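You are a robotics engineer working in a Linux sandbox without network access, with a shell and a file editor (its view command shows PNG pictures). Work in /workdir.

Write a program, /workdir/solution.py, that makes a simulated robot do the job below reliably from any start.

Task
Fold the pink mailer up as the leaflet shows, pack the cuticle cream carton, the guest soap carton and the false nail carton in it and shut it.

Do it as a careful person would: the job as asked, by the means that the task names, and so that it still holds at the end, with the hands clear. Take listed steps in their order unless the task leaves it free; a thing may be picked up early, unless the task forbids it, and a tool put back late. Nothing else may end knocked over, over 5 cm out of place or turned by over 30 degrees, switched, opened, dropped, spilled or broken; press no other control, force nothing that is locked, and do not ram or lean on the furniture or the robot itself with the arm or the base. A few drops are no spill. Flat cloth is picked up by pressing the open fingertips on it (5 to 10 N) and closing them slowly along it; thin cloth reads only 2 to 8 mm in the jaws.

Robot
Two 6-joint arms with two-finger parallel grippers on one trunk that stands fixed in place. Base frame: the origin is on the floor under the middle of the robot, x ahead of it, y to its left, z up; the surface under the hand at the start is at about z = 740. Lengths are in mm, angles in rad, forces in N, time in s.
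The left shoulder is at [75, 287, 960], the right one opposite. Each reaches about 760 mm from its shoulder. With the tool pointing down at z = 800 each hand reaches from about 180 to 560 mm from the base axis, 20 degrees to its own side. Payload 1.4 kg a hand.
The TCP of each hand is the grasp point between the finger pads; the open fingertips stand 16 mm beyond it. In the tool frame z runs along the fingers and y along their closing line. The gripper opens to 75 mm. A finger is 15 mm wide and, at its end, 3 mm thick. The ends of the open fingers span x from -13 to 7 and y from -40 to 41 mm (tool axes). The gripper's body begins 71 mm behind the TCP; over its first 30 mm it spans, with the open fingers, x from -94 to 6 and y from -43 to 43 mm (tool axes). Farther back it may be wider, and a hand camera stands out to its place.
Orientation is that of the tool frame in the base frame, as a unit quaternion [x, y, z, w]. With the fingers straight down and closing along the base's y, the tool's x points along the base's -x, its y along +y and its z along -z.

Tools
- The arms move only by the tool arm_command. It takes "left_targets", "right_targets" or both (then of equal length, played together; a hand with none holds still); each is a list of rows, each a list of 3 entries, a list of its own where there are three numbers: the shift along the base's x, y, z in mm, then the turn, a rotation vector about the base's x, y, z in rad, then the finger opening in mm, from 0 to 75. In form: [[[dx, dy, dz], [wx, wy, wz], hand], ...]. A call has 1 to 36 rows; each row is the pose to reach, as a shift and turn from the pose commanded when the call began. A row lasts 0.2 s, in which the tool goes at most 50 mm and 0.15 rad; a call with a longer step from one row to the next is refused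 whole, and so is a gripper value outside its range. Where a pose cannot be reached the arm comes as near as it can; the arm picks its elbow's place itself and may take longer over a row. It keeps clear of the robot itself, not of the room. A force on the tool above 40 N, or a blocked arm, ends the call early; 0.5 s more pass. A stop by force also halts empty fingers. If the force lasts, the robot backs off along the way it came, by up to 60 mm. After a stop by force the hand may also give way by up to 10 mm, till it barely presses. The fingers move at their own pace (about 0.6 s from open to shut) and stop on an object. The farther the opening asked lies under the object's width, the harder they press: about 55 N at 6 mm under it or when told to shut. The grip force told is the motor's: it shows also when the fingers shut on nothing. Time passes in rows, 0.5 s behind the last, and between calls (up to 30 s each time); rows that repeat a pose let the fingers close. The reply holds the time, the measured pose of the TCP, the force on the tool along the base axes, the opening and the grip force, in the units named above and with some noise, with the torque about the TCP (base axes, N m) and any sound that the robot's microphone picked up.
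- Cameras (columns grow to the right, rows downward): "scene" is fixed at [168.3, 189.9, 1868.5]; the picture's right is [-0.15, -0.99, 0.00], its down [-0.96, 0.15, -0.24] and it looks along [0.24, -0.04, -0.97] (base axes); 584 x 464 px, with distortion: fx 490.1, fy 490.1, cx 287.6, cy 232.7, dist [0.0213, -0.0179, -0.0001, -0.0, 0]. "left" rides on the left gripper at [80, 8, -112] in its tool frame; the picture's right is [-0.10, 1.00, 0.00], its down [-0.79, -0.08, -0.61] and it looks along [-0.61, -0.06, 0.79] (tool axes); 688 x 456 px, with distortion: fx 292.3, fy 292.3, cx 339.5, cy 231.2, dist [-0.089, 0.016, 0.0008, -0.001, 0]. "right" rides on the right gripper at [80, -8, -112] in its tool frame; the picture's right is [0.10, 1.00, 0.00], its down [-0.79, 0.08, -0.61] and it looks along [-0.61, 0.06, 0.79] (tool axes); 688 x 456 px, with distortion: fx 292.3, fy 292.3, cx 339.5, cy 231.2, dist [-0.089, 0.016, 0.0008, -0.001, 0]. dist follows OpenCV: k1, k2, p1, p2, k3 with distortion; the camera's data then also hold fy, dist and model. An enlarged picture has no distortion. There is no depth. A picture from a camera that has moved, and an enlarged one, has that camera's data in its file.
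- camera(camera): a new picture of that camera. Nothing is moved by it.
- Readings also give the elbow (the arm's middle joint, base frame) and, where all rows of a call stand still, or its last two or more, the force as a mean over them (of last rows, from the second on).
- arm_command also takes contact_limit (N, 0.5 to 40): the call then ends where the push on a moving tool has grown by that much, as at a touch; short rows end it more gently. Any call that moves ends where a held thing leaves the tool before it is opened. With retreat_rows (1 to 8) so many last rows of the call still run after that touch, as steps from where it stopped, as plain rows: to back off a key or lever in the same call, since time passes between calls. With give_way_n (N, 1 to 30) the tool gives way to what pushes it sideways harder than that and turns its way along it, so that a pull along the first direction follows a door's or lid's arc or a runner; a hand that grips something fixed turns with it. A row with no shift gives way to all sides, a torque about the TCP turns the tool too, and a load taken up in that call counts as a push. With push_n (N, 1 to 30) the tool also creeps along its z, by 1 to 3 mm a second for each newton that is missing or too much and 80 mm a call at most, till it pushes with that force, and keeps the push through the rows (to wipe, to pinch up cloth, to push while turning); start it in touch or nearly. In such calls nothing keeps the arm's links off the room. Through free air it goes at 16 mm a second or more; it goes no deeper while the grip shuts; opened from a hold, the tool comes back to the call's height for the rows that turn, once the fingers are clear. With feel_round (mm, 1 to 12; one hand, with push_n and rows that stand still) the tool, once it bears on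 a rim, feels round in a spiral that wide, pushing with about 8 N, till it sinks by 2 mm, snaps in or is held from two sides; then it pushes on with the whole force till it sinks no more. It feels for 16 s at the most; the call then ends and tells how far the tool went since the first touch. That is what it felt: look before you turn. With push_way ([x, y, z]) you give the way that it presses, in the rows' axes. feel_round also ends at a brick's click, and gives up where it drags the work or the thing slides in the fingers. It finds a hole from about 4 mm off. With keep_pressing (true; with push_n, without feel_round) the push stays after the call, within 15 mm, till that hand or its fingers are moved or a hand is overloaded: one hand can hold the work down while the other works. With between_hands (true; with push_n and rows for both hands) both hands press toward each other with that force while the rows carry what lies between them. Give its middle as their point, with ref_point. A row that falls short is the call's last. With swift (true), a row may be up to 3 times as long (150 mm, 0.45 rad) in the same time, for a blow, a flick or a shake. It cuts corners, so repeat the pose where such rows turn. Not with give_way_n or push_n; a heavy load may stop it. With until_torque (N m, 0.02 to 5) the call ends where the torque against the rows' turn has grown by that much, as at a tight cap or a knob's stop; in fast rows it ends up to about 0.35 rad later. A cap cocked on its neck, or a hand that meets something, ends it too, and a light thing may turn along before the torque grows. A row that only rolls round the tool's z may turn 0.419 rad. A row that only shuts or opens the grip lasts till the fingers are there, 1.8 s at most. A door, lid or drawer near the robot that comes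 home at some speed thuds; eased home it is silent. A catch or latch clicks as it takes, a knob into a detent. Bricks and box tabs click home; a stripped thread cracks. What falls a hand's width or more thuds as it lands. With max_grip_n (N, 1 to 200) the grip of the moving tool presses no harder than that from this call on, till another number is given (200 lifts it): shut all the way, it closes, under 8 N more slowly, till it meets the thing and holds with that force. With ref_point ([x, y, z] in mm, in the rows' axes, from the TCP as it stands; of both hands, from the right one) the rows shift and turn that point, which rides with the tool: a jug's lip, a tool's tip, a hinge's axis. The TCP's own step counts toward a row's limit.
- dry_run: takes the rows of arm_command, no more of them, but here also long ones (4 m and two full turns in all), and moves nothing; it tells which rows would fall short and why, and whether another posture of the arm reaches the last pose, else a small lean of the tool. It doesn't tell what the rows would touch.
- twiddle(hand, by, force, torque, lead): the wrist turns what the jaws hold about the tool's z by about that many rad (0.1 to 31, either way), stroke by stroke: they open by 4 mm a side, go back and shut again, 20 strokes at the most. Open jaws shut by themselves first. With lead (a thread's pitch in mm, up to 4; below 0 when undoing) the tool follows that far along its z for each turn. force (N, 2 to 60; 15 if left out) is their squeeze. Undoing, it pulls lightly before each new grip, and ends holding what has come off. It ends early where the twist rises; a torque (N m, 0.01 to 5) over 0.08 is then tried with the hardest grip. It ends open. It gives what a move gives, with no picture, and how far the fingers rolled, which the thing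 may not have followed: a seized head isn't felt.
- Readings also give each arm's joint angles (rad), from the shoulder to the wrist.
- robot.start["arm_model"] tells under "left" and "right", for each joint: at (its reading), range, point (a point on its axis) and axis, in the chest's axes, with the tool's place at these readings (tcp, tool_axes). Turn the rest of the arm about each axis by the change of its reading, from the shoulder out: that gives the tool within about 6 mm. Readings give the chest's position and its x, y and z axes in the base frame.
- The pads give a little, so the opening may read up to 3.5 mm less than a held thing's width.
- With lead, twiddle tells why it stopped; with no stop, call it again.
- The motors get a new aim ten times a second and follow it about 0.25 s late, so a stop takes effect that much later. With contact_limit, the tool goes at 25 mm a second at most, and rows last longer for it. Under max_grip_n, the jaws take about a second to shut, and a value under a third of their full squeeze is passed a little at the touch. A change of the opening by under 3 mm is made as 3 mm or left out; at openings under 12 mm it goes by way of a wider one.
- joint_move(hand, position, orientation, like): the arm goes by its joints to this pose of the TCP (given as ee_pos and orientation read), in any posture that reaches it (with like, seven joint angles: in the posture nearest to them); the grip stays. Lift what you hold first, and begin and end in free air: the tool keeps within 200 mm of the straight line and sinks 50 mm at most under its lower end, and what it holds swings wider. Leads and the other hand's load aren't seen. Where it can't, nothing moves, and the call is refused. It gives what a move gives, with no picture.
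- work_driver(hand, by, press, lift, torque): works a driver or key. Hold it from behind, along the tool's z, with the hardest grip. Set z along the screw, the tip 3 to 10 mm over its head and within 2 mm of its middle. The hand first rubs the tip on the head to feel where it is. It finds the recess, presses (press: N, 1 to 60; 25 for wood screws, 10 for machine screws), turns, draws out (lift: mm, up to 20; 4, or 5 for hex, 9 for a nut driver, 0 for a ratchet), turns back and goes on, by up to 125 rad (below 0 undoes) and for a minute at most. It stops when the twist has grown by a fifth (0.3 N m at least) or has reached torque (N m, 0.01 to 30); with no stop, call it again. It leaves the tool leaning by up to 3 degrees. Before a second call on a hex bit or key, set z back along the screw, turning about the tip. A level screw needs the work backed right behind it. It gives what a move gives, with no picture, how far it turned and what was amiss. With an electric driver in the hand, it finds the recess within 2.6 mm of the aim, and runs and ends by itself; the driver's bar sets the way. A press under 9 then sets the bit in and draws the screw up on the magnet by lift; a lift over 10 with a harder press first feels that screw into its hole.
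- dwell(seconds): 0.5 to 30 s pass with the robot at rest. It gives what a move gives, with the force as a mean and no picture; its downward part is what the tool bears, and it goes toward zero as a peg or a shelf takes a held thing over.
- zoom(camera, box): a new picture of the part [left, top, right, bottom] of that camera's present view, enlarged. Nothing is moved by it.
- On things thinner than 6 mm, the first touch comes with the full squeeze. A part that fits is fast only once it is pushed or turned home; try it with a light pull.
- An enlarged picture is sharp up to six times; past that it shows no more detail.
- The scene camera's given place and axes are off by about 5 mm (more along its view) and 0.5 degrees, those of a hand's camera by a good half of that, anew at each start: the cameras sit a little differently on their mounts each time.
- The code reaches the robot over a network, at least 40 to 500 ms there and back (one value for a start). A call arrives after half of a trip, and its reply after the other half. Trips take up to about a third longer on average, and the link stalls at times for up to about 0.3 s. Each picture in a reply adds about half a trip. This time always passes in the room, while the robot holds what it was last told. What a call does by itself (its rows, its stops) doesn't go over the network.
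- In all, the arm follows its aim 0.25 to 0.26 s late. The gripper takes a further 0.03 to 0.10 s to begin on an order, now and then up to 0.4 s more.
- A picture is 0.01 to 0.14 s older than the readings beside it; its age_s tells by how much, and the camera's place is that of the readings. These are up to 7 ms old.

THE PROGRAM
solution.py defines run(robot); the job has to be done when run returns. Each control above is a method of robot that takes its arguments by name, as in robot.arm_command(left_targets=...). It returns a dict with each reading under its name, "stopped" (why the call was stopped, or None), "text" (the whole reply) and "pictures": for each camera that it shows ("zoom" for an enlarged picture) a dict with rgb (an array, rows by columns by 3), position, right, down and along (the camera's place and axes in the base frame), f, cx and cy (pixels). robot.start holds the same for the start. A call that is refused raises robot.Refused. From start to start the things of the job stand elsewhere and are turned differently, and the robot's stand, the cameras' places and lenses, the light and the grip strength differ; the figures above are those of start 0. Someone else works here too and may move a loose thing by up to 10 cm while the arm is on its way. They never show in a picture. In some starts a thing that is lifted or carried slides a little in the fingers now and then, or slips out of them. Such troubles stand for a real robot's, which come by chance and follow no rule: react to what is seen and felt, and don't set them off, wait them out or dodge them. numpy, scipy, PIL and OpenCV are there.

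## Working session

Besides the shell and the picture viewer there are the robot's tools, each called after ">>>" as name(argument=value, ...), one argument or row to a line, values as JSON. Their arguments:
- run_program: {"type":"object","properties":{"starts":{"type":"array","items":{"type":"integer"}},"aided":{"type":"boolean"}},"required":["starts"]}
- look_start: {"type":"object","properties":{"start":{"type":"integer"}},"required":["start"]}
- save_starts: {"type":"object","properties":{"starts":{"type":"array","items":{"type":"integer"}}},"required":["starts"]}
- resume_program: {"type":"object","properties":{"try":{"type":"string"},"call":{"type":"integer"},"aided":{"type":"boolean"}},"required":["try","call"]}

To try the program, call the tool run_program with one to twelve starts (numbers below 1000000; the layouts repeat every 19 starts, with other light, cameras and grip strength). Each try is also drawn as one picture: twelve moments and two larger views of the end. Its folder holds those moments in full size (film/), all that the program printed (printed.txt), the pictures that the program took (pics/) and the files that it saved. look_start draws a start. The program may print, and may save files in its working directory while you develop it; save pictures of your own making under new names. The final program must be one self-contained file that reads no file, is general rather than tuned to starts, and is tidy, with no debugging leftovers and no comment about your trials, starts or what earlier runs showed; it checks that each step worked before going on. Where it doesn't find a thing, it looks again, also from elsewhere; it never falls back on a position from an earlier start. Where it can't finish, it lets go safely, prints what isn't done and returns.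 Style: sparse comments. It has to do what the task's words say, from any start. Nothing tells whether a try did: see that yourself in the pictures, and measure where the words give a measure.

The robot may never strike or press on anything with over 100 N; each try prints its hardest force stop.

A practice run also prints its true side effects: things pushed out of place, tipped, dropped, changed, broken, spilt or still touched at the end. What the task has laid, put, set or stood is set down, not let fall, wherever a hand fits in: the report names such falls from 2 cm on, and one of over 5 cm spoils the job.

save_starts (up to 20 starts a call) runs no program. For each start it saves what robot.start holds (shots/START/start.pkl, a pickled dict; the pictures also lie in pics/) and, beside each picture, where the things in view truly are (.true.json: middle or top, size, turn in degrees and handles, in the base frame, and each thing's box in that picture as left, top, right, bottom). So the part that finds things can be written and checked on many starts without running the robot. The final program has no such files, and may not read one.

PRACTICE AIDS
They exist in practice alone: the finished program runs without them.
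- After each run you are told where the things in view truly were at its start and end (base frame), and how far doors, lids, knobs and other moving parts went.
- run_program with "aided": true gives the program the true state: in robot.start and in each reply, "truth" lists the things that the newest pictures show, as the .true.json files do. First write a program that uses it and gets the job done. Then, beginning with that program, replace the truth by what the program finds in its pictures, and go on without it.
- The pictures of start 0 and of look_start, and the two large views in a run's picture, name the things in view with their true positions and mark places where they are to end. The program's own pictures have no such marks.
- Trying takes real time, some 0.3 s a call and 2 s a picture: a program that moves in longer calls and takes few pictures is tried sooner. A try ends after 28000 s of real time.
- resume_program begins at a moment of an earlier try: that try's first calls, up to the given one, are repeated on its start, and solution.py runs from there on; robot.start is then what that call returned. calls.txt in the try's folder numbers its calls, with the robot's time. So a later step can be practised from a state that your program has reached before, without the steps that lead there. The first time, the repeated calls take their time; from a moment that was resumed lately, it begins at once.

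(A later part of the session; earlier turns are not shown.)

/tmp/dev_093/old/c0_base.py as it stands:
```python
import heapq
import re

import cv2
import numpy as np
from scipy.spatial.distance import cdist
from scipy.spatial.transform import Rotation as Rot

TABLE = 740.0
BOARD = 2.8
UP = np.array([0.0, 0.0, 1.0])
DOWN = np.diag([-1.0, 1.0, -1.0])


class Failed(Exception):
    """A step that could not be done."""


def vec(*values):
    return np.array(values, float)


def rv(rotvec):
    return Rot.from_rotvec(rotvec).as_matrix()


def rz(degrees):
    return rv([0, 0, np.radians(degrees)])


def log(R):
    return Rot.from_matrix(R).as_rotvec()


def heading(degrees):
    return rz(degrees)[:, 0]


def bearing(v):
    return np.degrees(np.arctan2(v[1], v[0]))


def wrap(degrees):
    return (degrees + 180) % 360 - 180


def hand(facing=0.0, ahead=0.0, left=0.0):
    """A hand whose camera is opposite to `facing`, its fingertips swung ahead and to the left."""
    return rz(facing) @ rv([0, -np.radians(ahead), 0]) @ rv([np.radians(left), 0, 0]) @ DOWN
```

```bash
cd /workdir; wc -l dev/c*.py; cat dev/c0_base.py dev/c1_arm.py
```

```text
   76 dev/c0_base.py
  273 dev/c1_arm.py
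  204 dev/c2_blank.py
  252 dev/c3_world.py
   86 dev/c4_room.py
   74 dev/c5_carton.py
  343 dev/c6_bench.py
  152 dev/c7_strokes.py
  472 dev/c8_job.py
 1932 total
"""Folds the pink mailer, packs the three cartons in it and shuts it."""
import heapq
import re
from contextlib import contextmanager, suppress
from itertools import product

import cv2
import numpy as np
from scipy.spatial.distance import cdist
from scipy.spatial.transform import Rotation as Rot

TABLE = 740.0
BOARD = 2.8
X, Y, UP = np.eye(3)
DOWN = np.diag([-1.0, 1.0, -1.0])
SIDE = {1: 'L', -1: 'R'}


class Failed(Exception):
    """A step that could not be done."""


class Blocked(Failed):
    """A move that the robot cut short."""


def vec(*values):
    return np.array(values, float)


def norm(v):
    return np.linalg.norm(v, axis=-1)


def unit(v):
    return v / (norm(v)[..., None] + 1e-9)


def turn(axis, degrees):
    return Rot.from_rotvec(axis * np.radians(degrees)).as_matrix()


def rv(rotvec):
    return Rot.from_rotvec(rotvec).as_matrix()


def log(R):
    return Rot.from_matrix(R).as_rotvec()


def rz(degrees):
    c, s = np.cos(np.radians(degrees)), np.sin(np.radians(degrees))
    return np.array([[c, -s, 0], [s, c, 0], [0, 0, 1]])


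def heading(degrees):
    return rz(degrees)[:, 0]


def bearing(v):
    return np.degrees(np.arctan2(v[1], v[0]))


def wrap(degrees):
    return (degrees + 180) % 360 - 180


def ramp(value, start, end):
    return float(np.clip((value - start) / (end - start), 0, 1))


def aimed(facing=0.0, ahead=0.0, left=0.0):
    """A hand whose camera is opposite to `facing`, its fingertips swung ahead and to the left."""
    return rz(facing) @ turn(Y, -ahead) @ turn(X, left) @ DOWN


class Chain:
    """An arm's kinematics in closed form: a swivel, three pitch joints, a wrist swing and a roll."""

    def __init__(self, model, chest):
        joints = [0, 1, 3, 4, 5, 6]
        at, limits, point, axis = (np.array(model[k], float)[joints] for k in ('at', 'range', 'point', 'axis'))
        point, tcp = point + chest, np.add(model['tcp'], chest)
        R = Rot.from_matrix(np.transpose(model['tool_axes'])).as_matrix()
        self.foot = point[0] * (1, 1, 0)
        swivel = bearing(axis[1]) - 90
        radial = heading(swivel)
        wrist = point[5] + axis[5] * ((point[4] - point[5]) @ axis[5])
        self.tool = (tcp - wrist) @ R
        wrist_angles = Rot.from_matrix(rz(-swivel) @ R @ DOWN).as_euler('YXZ')
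        plane = [(p - self.foot) @ radial - 1j * p[2] for p in (*point[1:4], wrist)]
        self.shoulder, self.links = plane[0], np.diff(plane)
        self.links[2] *= np.exp(-1j * wrist_angles[0])
        self.bend = np.angle(self.links[1] / self.links[0])
        self.zero = vec(np.radians(swivel), 0, 0, *wrist_angles)
        sign = np.sign([axis[0, 2], 1, 1, 1, axis[4] @ radial, -axis[5] @ R[:, 2]])
        self.limits = np.sort(self.zero[:, None] + sign[:, None] * (limits - at[:, None]), axis=1)
        self.limits[2] = 0.3 - self.bend, 2.98 - at[2]

    def fk(self, q):
        """Tool position and rotation, and a point on and the direction of each joint axis."""
        pitch = np.cumsum(q[1:4])
        plane = self.shoulder + np.cumsum([0, *(self.links * np.exp(1j * pitch))])
        swivel = rz(np.degrees(q[0]))
        points = self.foot + np.outer(plane.real, swivel[:, 0]) - np.outer(plane.imag, UP)
        R = swivel @ Rot.from_euler('YXZ', [pitch[2], q[4], q[5]]).as_matrix() @ DOWN
        swing = swivel[:, 0] * np.cos(pitch[2]) - UP * np.sin(pitch[2])
        axes = np.array([UP, *[swivel[:, 1]] * 3, swing, -R[:, 2]])
        return points[3] + R @ self.tool, R, np.array([self.foot, *points, points[3]]), axes

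    def ik(self, p, R):
        wrist = p - R @ self.tool - self.foot
        swivel = bearing(wrist)
        pitch, swing, roll = Rot.from_matrix(rz(-swivel) @ R @ DOWN).as_euler('YXZ')
        span = np.hypot(*wrist[:2]) - 1j * wrist[2] - self.shoulder - self.links[2] * np.exp(1j * pitch)
        a, b = abs(self.links[:2])
        elbow = np.arccos(np.clip((abs(span) ** 2 - a * a - b * b) / (2 * a * b), -1, 1)) - self.bend
        upper = np.angle(span / (self.links[0] + self.links[1] * np.exp(1j * elbow)))
        return vec(np.radians(swivel), upper, elbow, pitch - upper - elbow, swing, roll)

    def slack(self, q):
        return np.minimum(q - self.limits[:, 0], self.limits[:, 1] - q)


class Pose:
    """Where a fingertip is to be: finger 0 is the middle, +1 and -1 the pads on either side."""

    def __init__(self, tip, R, grip=0.0, finger=0, force=(0, 0, 0), squeeze=0.0):
        self.tip, self.R, self.grip, self.finger = np.array(tip, float), R, grip, finger
        self.force, self.squeeze = np.array(force, float), squeeze

    @property
    def offset(self):
        return vec(0, self.finger * self.grip / 2, 18)

    @property
    def tcp(self):
        return self.tip - self.R @ self.offset

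    def resting(self):
        """Raised so that the fingertip's lowest corner is at the height given for the tip."""
        sides = [self.finger * 3, 0] if self.finger else [-3 - self.grip / 2, 3 + self.grip / 2]
        return self.but(-UP * min(self.R[2] @ (x, y, 0) for x in (-4, 6) for y in sides))

    def but(self, shift=(0, 0, 0), **changes):
        return Pose(**{**vars(self), 'tip': self.tip + shift, **changes})

    def toward(self, other, share):
        def mix(a, b):
            return a + (b - a) * share
        return Pose(mix(self.tip, other.tip), rv(log(other.R @ self.R.T) * share) @ self.R,
                    mix(self.grip, other.grip), mix(self.finger, other.finger), mix(self.force, other.force),
                    other.squeeze)


class Arm:
    """One arm with the errors of its readings: joint zeros, sag, the base's place and the camera's."""

    GIVE = 1e-3 / vec(330, 330, 330, 17, 11.5, 11.5)
    FLEX = 1e-3 / 1100
    FRICTION = np.radians([0.12, 0.15, 0.15, 0.33, 0.33, 0.4])
    PLAY = np.radians(0.08)
    SPREAD = np.r_[np.radians([1, 1, 1, 2.5, 1.5, 2.5]), [1e-5] * 2, np.radians([0.8] * 3), [8] * 3,
                   np.radians([0.4] * 3), [2.5] * 3]

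    def __init__(self, name, start):
        self.name = name
        self.chain = Chain(start['arm_model'][name], vec(*start['chest position']).round(-1))
        self.error = np.zeros(len(self.SPREAD))
        self.lead = np.zeros(6)
        self.read(start)
        self.let_rest()
        self.goal = self.now(Pose(UP, DOWN, self.opening))
        self.trail = []

    def read(self, reply):
        self.p = vec(*reply[self.name + '_ee_pos'])
        self.R = Rot.from_quat(reply[self.name + '_orientation']).as_matrix()
        self.opening = reply[self.name + '_opening']
        self.felt = vec(*reply[self.name + '_contact_force'])
        self.q = self.chain.ik(self.p, self.R)

    def let_rest(self, force=(0, 0, 0)):
        """The reading tells what the motors were last told, but for friction and for a push that they keep up."""
        self.told = self.chain.fk(self.q + self.lead + self.GIVE * self.torque(self.q, Pose(UP, DOWN, force=force)))[:2]

    def relax(self, force=(0, 0, 0)):
        self.let_rest(force)
        self.goal = self.now()

    def levers(self, q):
        p, _, points, _ = self.chain.fk(q)
        return (p - points[1:3]) @ heading(np.degrees(q[0])) - 300

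    def true(self, q):
        q = q + self.error[:6] + self.PLAY * -self.lead / self.FRICTION
        q[1:3] += self.error[6:8] * self.levers(q)
        p, R = self.chain.fk(q)[:2]
        base, pivot = rv(self.error[8:11]), self.chain.foot + UP * 900
        return base @ (p - pivot) + pivot + self.error[11:14], base @ R

    def twists(self, eye, eye_axes):
        """How each error turns and shifts the hand's camera."""
        _, _, points, axes = self.chain.fk(self.q)
        turn = np.r_[axes, axes[1:3] * self.levers(self.q)[:, None], np.eye(3), np.zeros((3, 3)),
                     eye_axes.T, np.zeros((3, 3))]
        about = np.r_[points, points[1:3], [self.chain.foot + UP * 900] * 6, [eye] * 6]
        shift = np.cross(about, turn)
        shift[11:14], shift[17:20] = np.eye(3), eye_axes.T
        return np.c_[turn, shift]

    def eye(self, p, R):
        """The true place of the camera that is read at p, R."""
        tcp, tool = self.true(self.q - self.FLEX * self.torque(self.q, self.goal))
        fix = tool @ self.R.T
        return tcp + fix @ (p - self.p + R @ self.error[17:20]), fix @ R @ rv(self.error[14:17])

    def now(self, like=None):
        """The true present pose, told by the same fingertip as the goal."""
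        like = like or self.goal
        p, R = self.true(self.q - self.FLEX * self.torque(self.q, like))
        return like.but(tip=p + R @ like.offset, R=R, force=(0, 0, 0))

    def torque(self, q, pose):
        p, R, points, axes = self.chain.fk(q)
        return np.cross(axes, p + R @ pose.offset - points) @ pose.force

    def joints(self, pose):
        p, R = pose.tcp, pose.R
        for _ in range(3):
            q = self.chain.ik(p, R)
            true_p, true_R = self.true(q)
            p, R = p + pose.tcp - true_p, pose.R @ true_R.T @ R
        return self.chain.ik(p, R)

    def reaches(self, *poses, slack=0.03):
        return all(self.chain.slack(self.joints(pose)).min() > slack for pose in poses)

    def leaned(self, pose):
        """The pose with the fingers swung outward as far as it takes to reach it."""
        axis = np.cross(heading(bearing(pose.tip - self.chain.foot)), UP)
        for lean in range(0, 65, 3):
            tried = pose.but(R=turn(axis, lean) @ pose.R)
            if self.chain.slack(self.joints(tried))[:4].min() > 0.05:
                return tried
        return pose

    def rows(self, poses):
        """Rows that lead the soft joints through the poses, ahead by their friction and the force."""
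        out = []
        (p0, R0), before = self.told, self.joints(self.goal)
        for pose in poses:
            q = self.joints(pose)
            self.lead = np.clip(self.lead + 3 * (q - before), -self.FRICTION, self.FRICTION)
            before = q
            p, R = self.chain.fk(q + self.lead + (self.GIVE + self.FLEX) * self.torque(q, pose))[:2]
            shift, spin = p - self.told[0], log(R @ self.told[1].T)
            share = 1 / max(1, norm(shift) / 49, norm(spin) / 0.145)
            p, R = self.told = self.told[0] + share * shift, rv(share * spin) @ self.told[1]
            out.append([(p - p0).tolist(), log(R @ R0.T).tolist(), float(np.clip(pose.grip - pose.squeeze, 0, 75))])
        self.goal = poses[-1]
        return out


class Arms:
    """Both arms, moved in true coordinates."""

    def __init__(self, robot):
        self.robot = robot
        self.left, self.right = self.both = Arm('left', robot.start), Arm('right', robot.start)
        self.clicks = 0

    def call(self, control, **arguments):
        try:
            reply = getattr(self.robot, control)(**arguments)
        except self.robot.Refused as refusal:
            raise Failed(f'the robot refused: {refusal}') from None
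        if 'left_ee_pos' in reply:
            for arm in self.both:
                arm.read(reply)
        self.clicks += len(re.findall(r'heard.*click', reply['text']))
        return reply

    def move(self, paths, speed=35.0, **options):
        """Plays {arm: poses}, speed in mm a row."""
        steps = {}
        for arm, path in paths.items():
            steps[arm] = []
            for at, pose in zip([arm.goal, *path], path):
                n = int(np.ceil(max(norm(pose.tcp - at.tcp) / speed, norm(pose.force - at.force) / 3, 0.5,
                                    norm(log(pose.R @ at.R.T)) / min(0.11, 0.015 * speed))))
                steps[arm] += [at.toward(pose, (i + 1) / n) for i in range(n)]
            if not arm.reaches(*steps[arm], slack=0):
                raise Failed(f'the {arm.name} hand cannot reach {path[-1].tip.round()}')
        count = max(map(len, steps.values()))
        first = 0
        while first < count:
            rows = range(first, min(count, first + 36))
            parts = {arm: [poses[min(i, len(poses) - 1)] for i in rows] for arm, poses in steps.items()}
            before = [(arm.told, arm.goal) for arm in parts]
            try:
                targets = {arm.name + '_targets': arm.rows(part) for arm, part in parts.items()}
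                reply = self.call('arm_command', **targets, **options)
            except Failed:
                for arm, state in zip(parts, before):
                    arm.told, arm.goal = state
                raise
            stop = reply['stopped'] or ''.join(re.findall(r'.*out of reach.*', reply['text']))
            row = re.search(r'row (\d+)', stop)
            played = int(row[1]) if row else len(rows)
            for arm, part in parts.items():
                arm.trail += part[:played]
            first += played
            if reply['stopped']:
                self.take_up(steps)
                first = min(first, count - 1)
            elif stop:
                for arm in parts:
                    arm.relax(arm.trail[-1].force)
            if stop and 'left the tool' not in stop:
                raise Blocked(stop)

    def take_up(self, moving):
        """After a stop both arms rest where they are, so a hand that was pressing has to be told again."""
        held = {arm: [arm.goal] for arm in self.both if arm not in moving and arm.goal.force.any()}
        for arm in self.both:
            arm.lead = np.zeros(6)
            arm.relax()
        if held:
            self.move(held)

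    def swing(self, ways):
        """Takes the hands along {arm: stations} by turning each joint evenly."""
        paths = {arm: [] for arm in ways}
        for arm, way in ways.items():
            arm.relax()
            arm.trail = [arm.goal]
            for start, end in zip([arm.goal, *way], way):
                a, b = arm.joints(start), arm.joints(end)
                for share in np.linspace(0, 1, int(abs(b - a).max() / 0.09) + 2)[1:]:
                    (p, R), pose = arm.true(a + share * (b - a)), start.toward(end, share)
                    paths[arm].append(pose.but(tip=p + R @ pose.offset, R=R))
                paths[arm].append(end)
            paths[arm].append(way[-1])
        self.move(paths, 45)
        for arm in ways:
            arm.trail = [arm.goal]
```

```bash
cd /workdir; cat dev/c6_bench.py
```

```text
class Hand:
    """One hand, moved in the mailer's axes."""

    def __init__(self, bench, arm, home, lookouts):
        self.bench, self.arms, self.arm, self.home, self.lookouts = bench, bench.arms, arm, home, lookouts
        self.name, self.pinching = arm.name, False

    @property
    def other(self):
        return self.bench.right if self is self.bench.left else self.bench.left

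    @property
    def holding(self):
        return self.pinching or self.arm.goal.force.any()

    @property
    def goal(self):
        return self.bench.unplaced(self.arm.goal)

    def now(self, like=None):
        return self.bench.unplaced(self.arm.now(like and self.bench.placed(like)))

    def placed(self, pose):
        return self.arm.leaned(self.bench.placed(pose))

    def reaches(self, *poses):
        return self.arm.reaches(*map(self.placed, poses))

    def move(self, *poses, speed=35.0, **options):
        self.arms.move({self.arm: list(map(self.placed, poses))}, speed, **options)

    def track(self, poses, speed, every=2, limit=14):
        """Follows the poses, making up on the way for what the soft joints lose sideways."""
        extra = np.zeros(3)
        for i in range(0, len(poses), every):
            part = poses[i:i + every]
            self.move(*(pose.but(extra) for pose in part), speed=speed)
            extra += 0.7 * (part[-1].tip - self.now().tip) * (1, 1, 0)
            extra *= limit / max(limit, norm(extra))

    def settle(self):
        """Brings a hand that touches nothing onto its goal."""
        arm = self.arm
        for _ in range(3):
            if not 1 < norm(arm.now().tip - arm.goal.tip) < 15:
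                break
            arm.told = arm.chain.fk(arm.chain.ik(*arm.told) - 0.7 * (arm.joints(arm.goal) - arm.q))[:2]
            self.arms.move({arm: [arm.goal]})

    def go(self, pose, load=False):
        self.arms.swing({self.arm: Room(self, load).way(self.placed(pose))})

    def approach(self, pose):
        """Goes to a pose short of the mailer and looks that the mailer is still there."""
        self.free()
        if not self.other.holding:
            self.other.park()
        for _ in range(3):
            self.go(pose)
            self.bench.look(self)
            if norm(self.now().tip - pose.tip) < 15:
                self.move(pose, pose)
                return self.settle()
        raise Failed('the mailer does not stay in its place')

    def land(self, pose, newtons):
        """Sets the fingertips down where the pose says and presses."""
        self.move(pose.but(UP * 8), pose.but(UP * 8))
        self.settle()
        free = max(self.arm.felt[2], 0)
        self.move(pose.but(UP * 2), pose, speed=3)
        for _ in range(10):
            if self.arm.felt[2] > free + 6:
                tip = self.now(pose.but(force=-UP * self.arm.felt[2])).tip
                return self.move(pose.but(tip=tip, force=-UP * newtons))
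            self.move(self.goal.but(-UP * 1.5))
        raise Failed(f'the {self.name} hand finds nothing to press on')

    def insist(self, way, **options):
        """Pushes on along a way until the fingertip has got as far as its goal."""
        target = self.goal.tip
        for _ in range(3):
            short = (target - self.now().tip) @ way
            if short > 1:
                self.move(self.goal.but(way * min(short, 8)), **options)

    def bear(self):
        """Makes the push that is felt as hard as the one that is meant."""
        for _ in range(3):
            excess = norm(self.arm.felt) - norm(self.goal.force)
            if not -5 < excess < 3:
                self.move(self.goal.but(UP * np.clip(excess / 6, -1.2, 2)))

    def hold(self, pose, newtons):
        """Holds the mailer down with the fingertips."""
        pose = pose.resting()
        if not self.holding or norm(self.goal.tip - pose.tip) > 25:
            self.approach(pose.but(UP * 45))
            self.land(pose, newtons)
        self.bear()

    def pinch(self, pose, newtons, openings):
        """Takes a wall between the fingers from above."""
        self.approach(pose.but(UP * 50))
        self.move(pose, speed=10)
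        self.settle()
        self.pinching = True
        self.move(*[pose.but(grip=0)] * 6, max_grip_n=newtons)
        if not openings[0] <= self.arm.opening <= openings[1]:
            raise Failed(f'the {self.name} hand has missed the wall')

    def leave(self, *shifts, speed=20, **changes):
        """Eases off whatever the fingers touch and draws back by the shifts."""
        at = self.now()
        self.move(at, *(at.but(shift, **changes) for shift in shifts), speed=speed)
        self.arm.relax()

    def free(self):
        if self.pinching:
            self.move(self.now().but(grip=0), *[self.now().but(grip=34)] * 3)
            self.pinching = False
            self.leave(vec(-5, 0, 15), vec(-12, 0, 46), vec(-40, 0, 52))
        elif self.holding:
            self.leave(UP * 45)

    def back_out(self):
        """Returns to free air the way it came."""
        trail = [pose.but(force=(0, 0, 0), squeeze=0) for pose in self.arm.trail[::-1]]
        if trail and not self.pinching:
            self.arms.move({self.arm: trail[:-1:2] + trail[-1:]}, 20)
            self.arm.let_rest()
            self.arm.trail = []

    def park(self):
        self.free()
        if norm(self.arm.goal.tip - self.home.tip) > 40:
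            self.go(self.bench.unplaced(self.home))


class Bench(World):
    """The two hands at the table, with the mailer and the cartons."""

    def __init__(self, robot):
        super().__init__(robot)
        self.left = Hand(self, self.arms.left, Pose((230, 600, 930), aimed(60), 75),
                         [Pose((-55, 90, 125), aimed(-10, 15)), Pose((-10, 190, 110), aimed(-45, 10)),
                          Pose((-50, -10, 170), aimed(10, 10))])
        self.right = Hand(self, self.arms.right, Pose((290, -420, 930), aimed(-25), 75),
                          [Pose((-45, -100, 120), aimed(40, 20)), Pose((10, -160, 100), aimed(85, 20)),
                           Pose((-70, -40, 150), aimed(30, 30))])
        self.cartons = [Carton('cuticle cream carton', 'green', (90, 26, 18)),
                        Carton('guest soap carton', 'orange', (56, 36, 17)),
                        Carton('false nail carton', 'purple', (75, 34, 16))]
        self.tray = np.zeros((0, 3))

    def placed(self, pose):
        Z = rz(self.place[2])
        return pose.but(tip=self.point(pose.tip), R=Z @ pose.R, force=Z @ pose.force)

    def unplaced(self, pose):
        Z = rz(-self.place[2])
        return pose.but(tip=self.local(pose.tip), R=Z @ pose.R, force=Z @ pose.force)

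    def from_above(self):
        return self.view('scene', self.point(vec(40, 0, 40)), 260)

    def look(self, *hands):
        """Brings the estimate up to date; where the mailer is not as thought, looks for it afresh."""
        views = [self.view(hand.name) for hand in hands] + [self.from_above()]
        if not self.observe(views):
            self.doubt(15, **{name: 12 for name in BLANK.index if self.spread(name)})
            if not self.observe(views) and not (self.find() and self.observe(views)):
                raise Failed('the mailer cannot be made out')
        for hand in hands:
            hand.arm.goal = hand.arm.now()
        return views

    def survey(self, hand, *names):
        """Looks from one place after another until these hinges are known."""
        seen, spin = False, rz(np.clip(wrap(self.place[2]), -35, 35) - self.place[2])
        for pose in hand.lookouts:
            if seen and all(self.spread(name) < 4 for name in names):
                break
            pose = pose.but(tip=spin @ pose.tip, R=spin @ pose.R)
            placed = hand.placed(pose)
            if hand.arm.reaches(placed) and (Room(hand).gaps(hand.arm.joints(placed), 0) > (10, 10, 10, 35)).all():
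                try:
                    hand.go(pose)
                    seen = self.look(hand)
                except Failed:
                    hand.back_out()
        if not seen:
            hand.park()
            self.look()

    @contextmanager
    def folding(self, hand, spread, expected, mm=3, **disturbed):
        """Round a stroke: its hinges are looked at afterwards, between where they were and where they should be."""
        try:
            yield
        except Failed:
            self.seen[[3 + BLANK.index[name] for name in expected]] = list(expected.values())
            raise
        self.expect(spread, **expected)
        self.doubt(mm, **disturbed)
        self.survey(hand, *list(expected)[:2])

    def calibrate(self, hand, stations):
        """Learns an arm's errors from pictures of the flat mailer."""
        hand.other.park()
        for shift, angles in stations:
            pose = self.unplaced(Pose(self.point(0 * X) + shift, aimed(*angles)))
            if hand.reaches(pose):
                hand.go(pose)
                hand.move(pose)
                self.observe([self.view(hand.name)], search=False)
                hand.arm.goal = hand.arm.now()
        hand.park()
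        if not self.observe([self.from_above()], search=False):
            raise Failed('the mailer was moved while it was measured')

    def seek(self, carton):
        """Finds a carton that is not where it was last seen."""
        near = vec(400, -150, TABLE) if carton.p is None else carton.p
        self.right.park()
        if carton.locate(self.view('scene', near, 330)):
            return
        for x, y in ((400, -130), (430, -300), (330, 0), (330, 150)):
            self.right.go(self.unplaced(Pose((x, y, TABLE + 230), aimed(bearing((x - 60, y + 300))), 75)))
            if carton.locate(self.view('right')):
                return
        raise Failed(f'the {carton.name} cannot be found')

    def find_cartons(self):
        """The cartons lie in a row across the middle of their tray, which tells where that is."""
        for carton in self.cartons:
            self.seek(carton)
        middle = np.median([carton.p for carton in self.cartons], axis=0)
        R = min(self.cartons, key=lambda carton: norm(carton.p - middle)).R
        self.tray = middle + np.array(list(product((-80, 0, 80), (-100, 0, 100), (0,)))) @ R.T

    def site(self, hand, x, y, yaw, gap):
        """A place as that hand's arm reads it, shifted to the left until the tray is this far to its right."""
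        q = hand.arm.chain.ik(vec(x, y, TABLE), DOWN)
        x, y, _ = (x, y, 0) + hand.arm.true(q)[0] - hand.arm.chain.fk(q)[0]
        points = (self.tray - (x, y, 0)) @ rz(yaw)
        need = points[:, 1] + gap - np.maximum(abs(points[:, 0]) - 60, 0)
        return vec(x, y + np.clip(need.max() / heading(yaw)[0], 0, 70), yaw)

    def off(self, site, mm, degrees):
        return norm(site[:2] - self.place[:2]) > mm or abs(wrap(site[2] - self.place[2])) > degrees

    def outward(self, hand, p):
        """A hand that faces away from its shoulder."""
        return aimed(bearing(self.point(p) - hand.arm.chain.foot) - self.place[2])

    def drag(self, shift):
        """Slides the mailer over the table under a fingertip."""
        hand, spot = self.left, vec(-14, 0, BOARD)
        on = Pose(spot, aimed(90) if self['back'] > 45 else self.outward(hand, spot))
        hand.approach(on.but(UP * 80 if self['front'] > 45 else UP * 40))
        hand.land(on, 7)
        shift = rz(-self.place[2]) @ np.r_[shift, 0]
        pull, push = hand.goal.but(force=unit(shift) * 4 - UP * 7), dict(push_n=7, push_way=[0, 0, -1])
        hand.move(pull, pull.but(shift), speed=12, **push)
        hand.insist(unit(shift), **push)
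        moved = hand.now().tip - pull.tip
        hand.leave(UP * 80)
        self.place[:2] = self.point(moved)[:2]
        self.doubt(8)

    def swivel(self, degrees, middle):
        """Turns the mailer by pushing an edge that lies flat, so that its middle stays near a place."""
        hand, s = self.left, np.sign(degrees)
        centre, options = X * 50, []
        for panel, edge, way in (('innerL', vec(s * 46, 200, 0), -s * X), ('innerR', vec(-s * 46, -200, 0), s * X),
                                 ('flap', vec(240, -s * 72, 0), s * Y)):
            lever = edge - centre - way * ((edge - centre) @ way)
            pivot = centre - lever * (125 / norm(lever)) ** 2
            for share in (1, 0.6, 0.3):
                path = [Pose(pivot + rz(a) @ (edge - 6 * way - pivot), self.outward(hand, edge),
                             force=2.5 * (rz(a) @ way - UP)) for a in np.linspace(0, share * degrees, 8)]
                drift = norm(self.point(pivot + rz(share * degrees) @ (centre - pivot))[:2] - middle)
                if (self.on(panel, *edge)[2] < 4 and hand.reaches(*path)
                        and all(self.point(pose.tip)[0] > 280 for pose in path)):
                    lean = max(norm(log(hand.placed(pose).R @ self.placed(pose).R.T)) for pose in path)
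                    options.append((drift + 200 * (lean - share), share * degrees, pivot, way, path))
        if not options:
            raise Failed('no edge of the mailer can be pushed')
        _, degrees, pivot, way, path = min(options, key=lambda option: option[0])
        on = path[0].but(-10 * way, force=(0, 0, 0))
        hand.approach(on.but(UP * 40))
        hand.land(on, 3)
        hand.move(*(pose.but(UP * hand.goal.tip[2]) for pose in path), speed=8, push_n=3, push_way=[0, 0, -1])
        hand.leave(UP * 70 - rz(degrees) @ way * 10)
        self.place[:] = *self.point(pivot - rz(degrees) @ pivot)[:2], self.place[2] + degrees
        self.doubt(12)

    def lay(self, site, mm=22, degrees=6):
        """Brings the mailer to a site by pushing and dragging it."""
        for _ in range(14):
            if not self.off(site, mm, degrees):
                return
            mm, degrees = 7, 3
            self.right.park()
            angle = wrap(site[2] - self.place[2])
            middle = site[:2] + heading(site[2])[:2] * 50 + (vec(10, 50) if abs(angle) > 25 else 0)
            away = middle - self.point(X * 50)[:2]
            if abs(angle) > degrees and norm(away) < 70:
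                self.swivel(np.clip(angle, -40, 40), middle)
            else:
                self.drag(away if abs(angle) > degrees else site[:2] - self.place[:2])
            self.survey(self.left)
        raise Failed('the mailer cannot be brought within reach')

    def carry(self, site):
        """Has the left hand hold the mailer at a site by its finished wall, or by the front once the wing is over that."""
        hand = self.left
        for _ in range(4):
            if not hand.pinching and self['wingL'] > 30:
                hand.pinch(Pose((-51.5, 5, 24), aimed(-90, 20, -2), 22), 30, (0, 6))
            elif not hand.pinching:
                hand.pinch(Pose((-27, 85, 34), aimed(0, 18), 34), 25, (6, 13))
            at, far, opening = hand.now().but(grip=0), self.off(site, 12, 4), hand.arm.opening
            if far:
                self.right.park()
                hand.move(at, at.but(UP * 12), speed=12)
                self.place[:] = site
                hand.move(at.but(UP * 12), at.but(UP * 12), speed=12)
                hand.settle()
                hand.move(at.but(UP * 2), speed=3)
                self.doubt(5)
            if far or not hand.goal.force.any():
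                hand.move(at.but(force=-UP * 20), speed=3)
            if not far:
                return
            if hand.arm.opening < opening - 1.5:
                hand.free()
                self.doubt(25)
            self.look()
        raise Failed('the mailer cannot be carried to its place')
```

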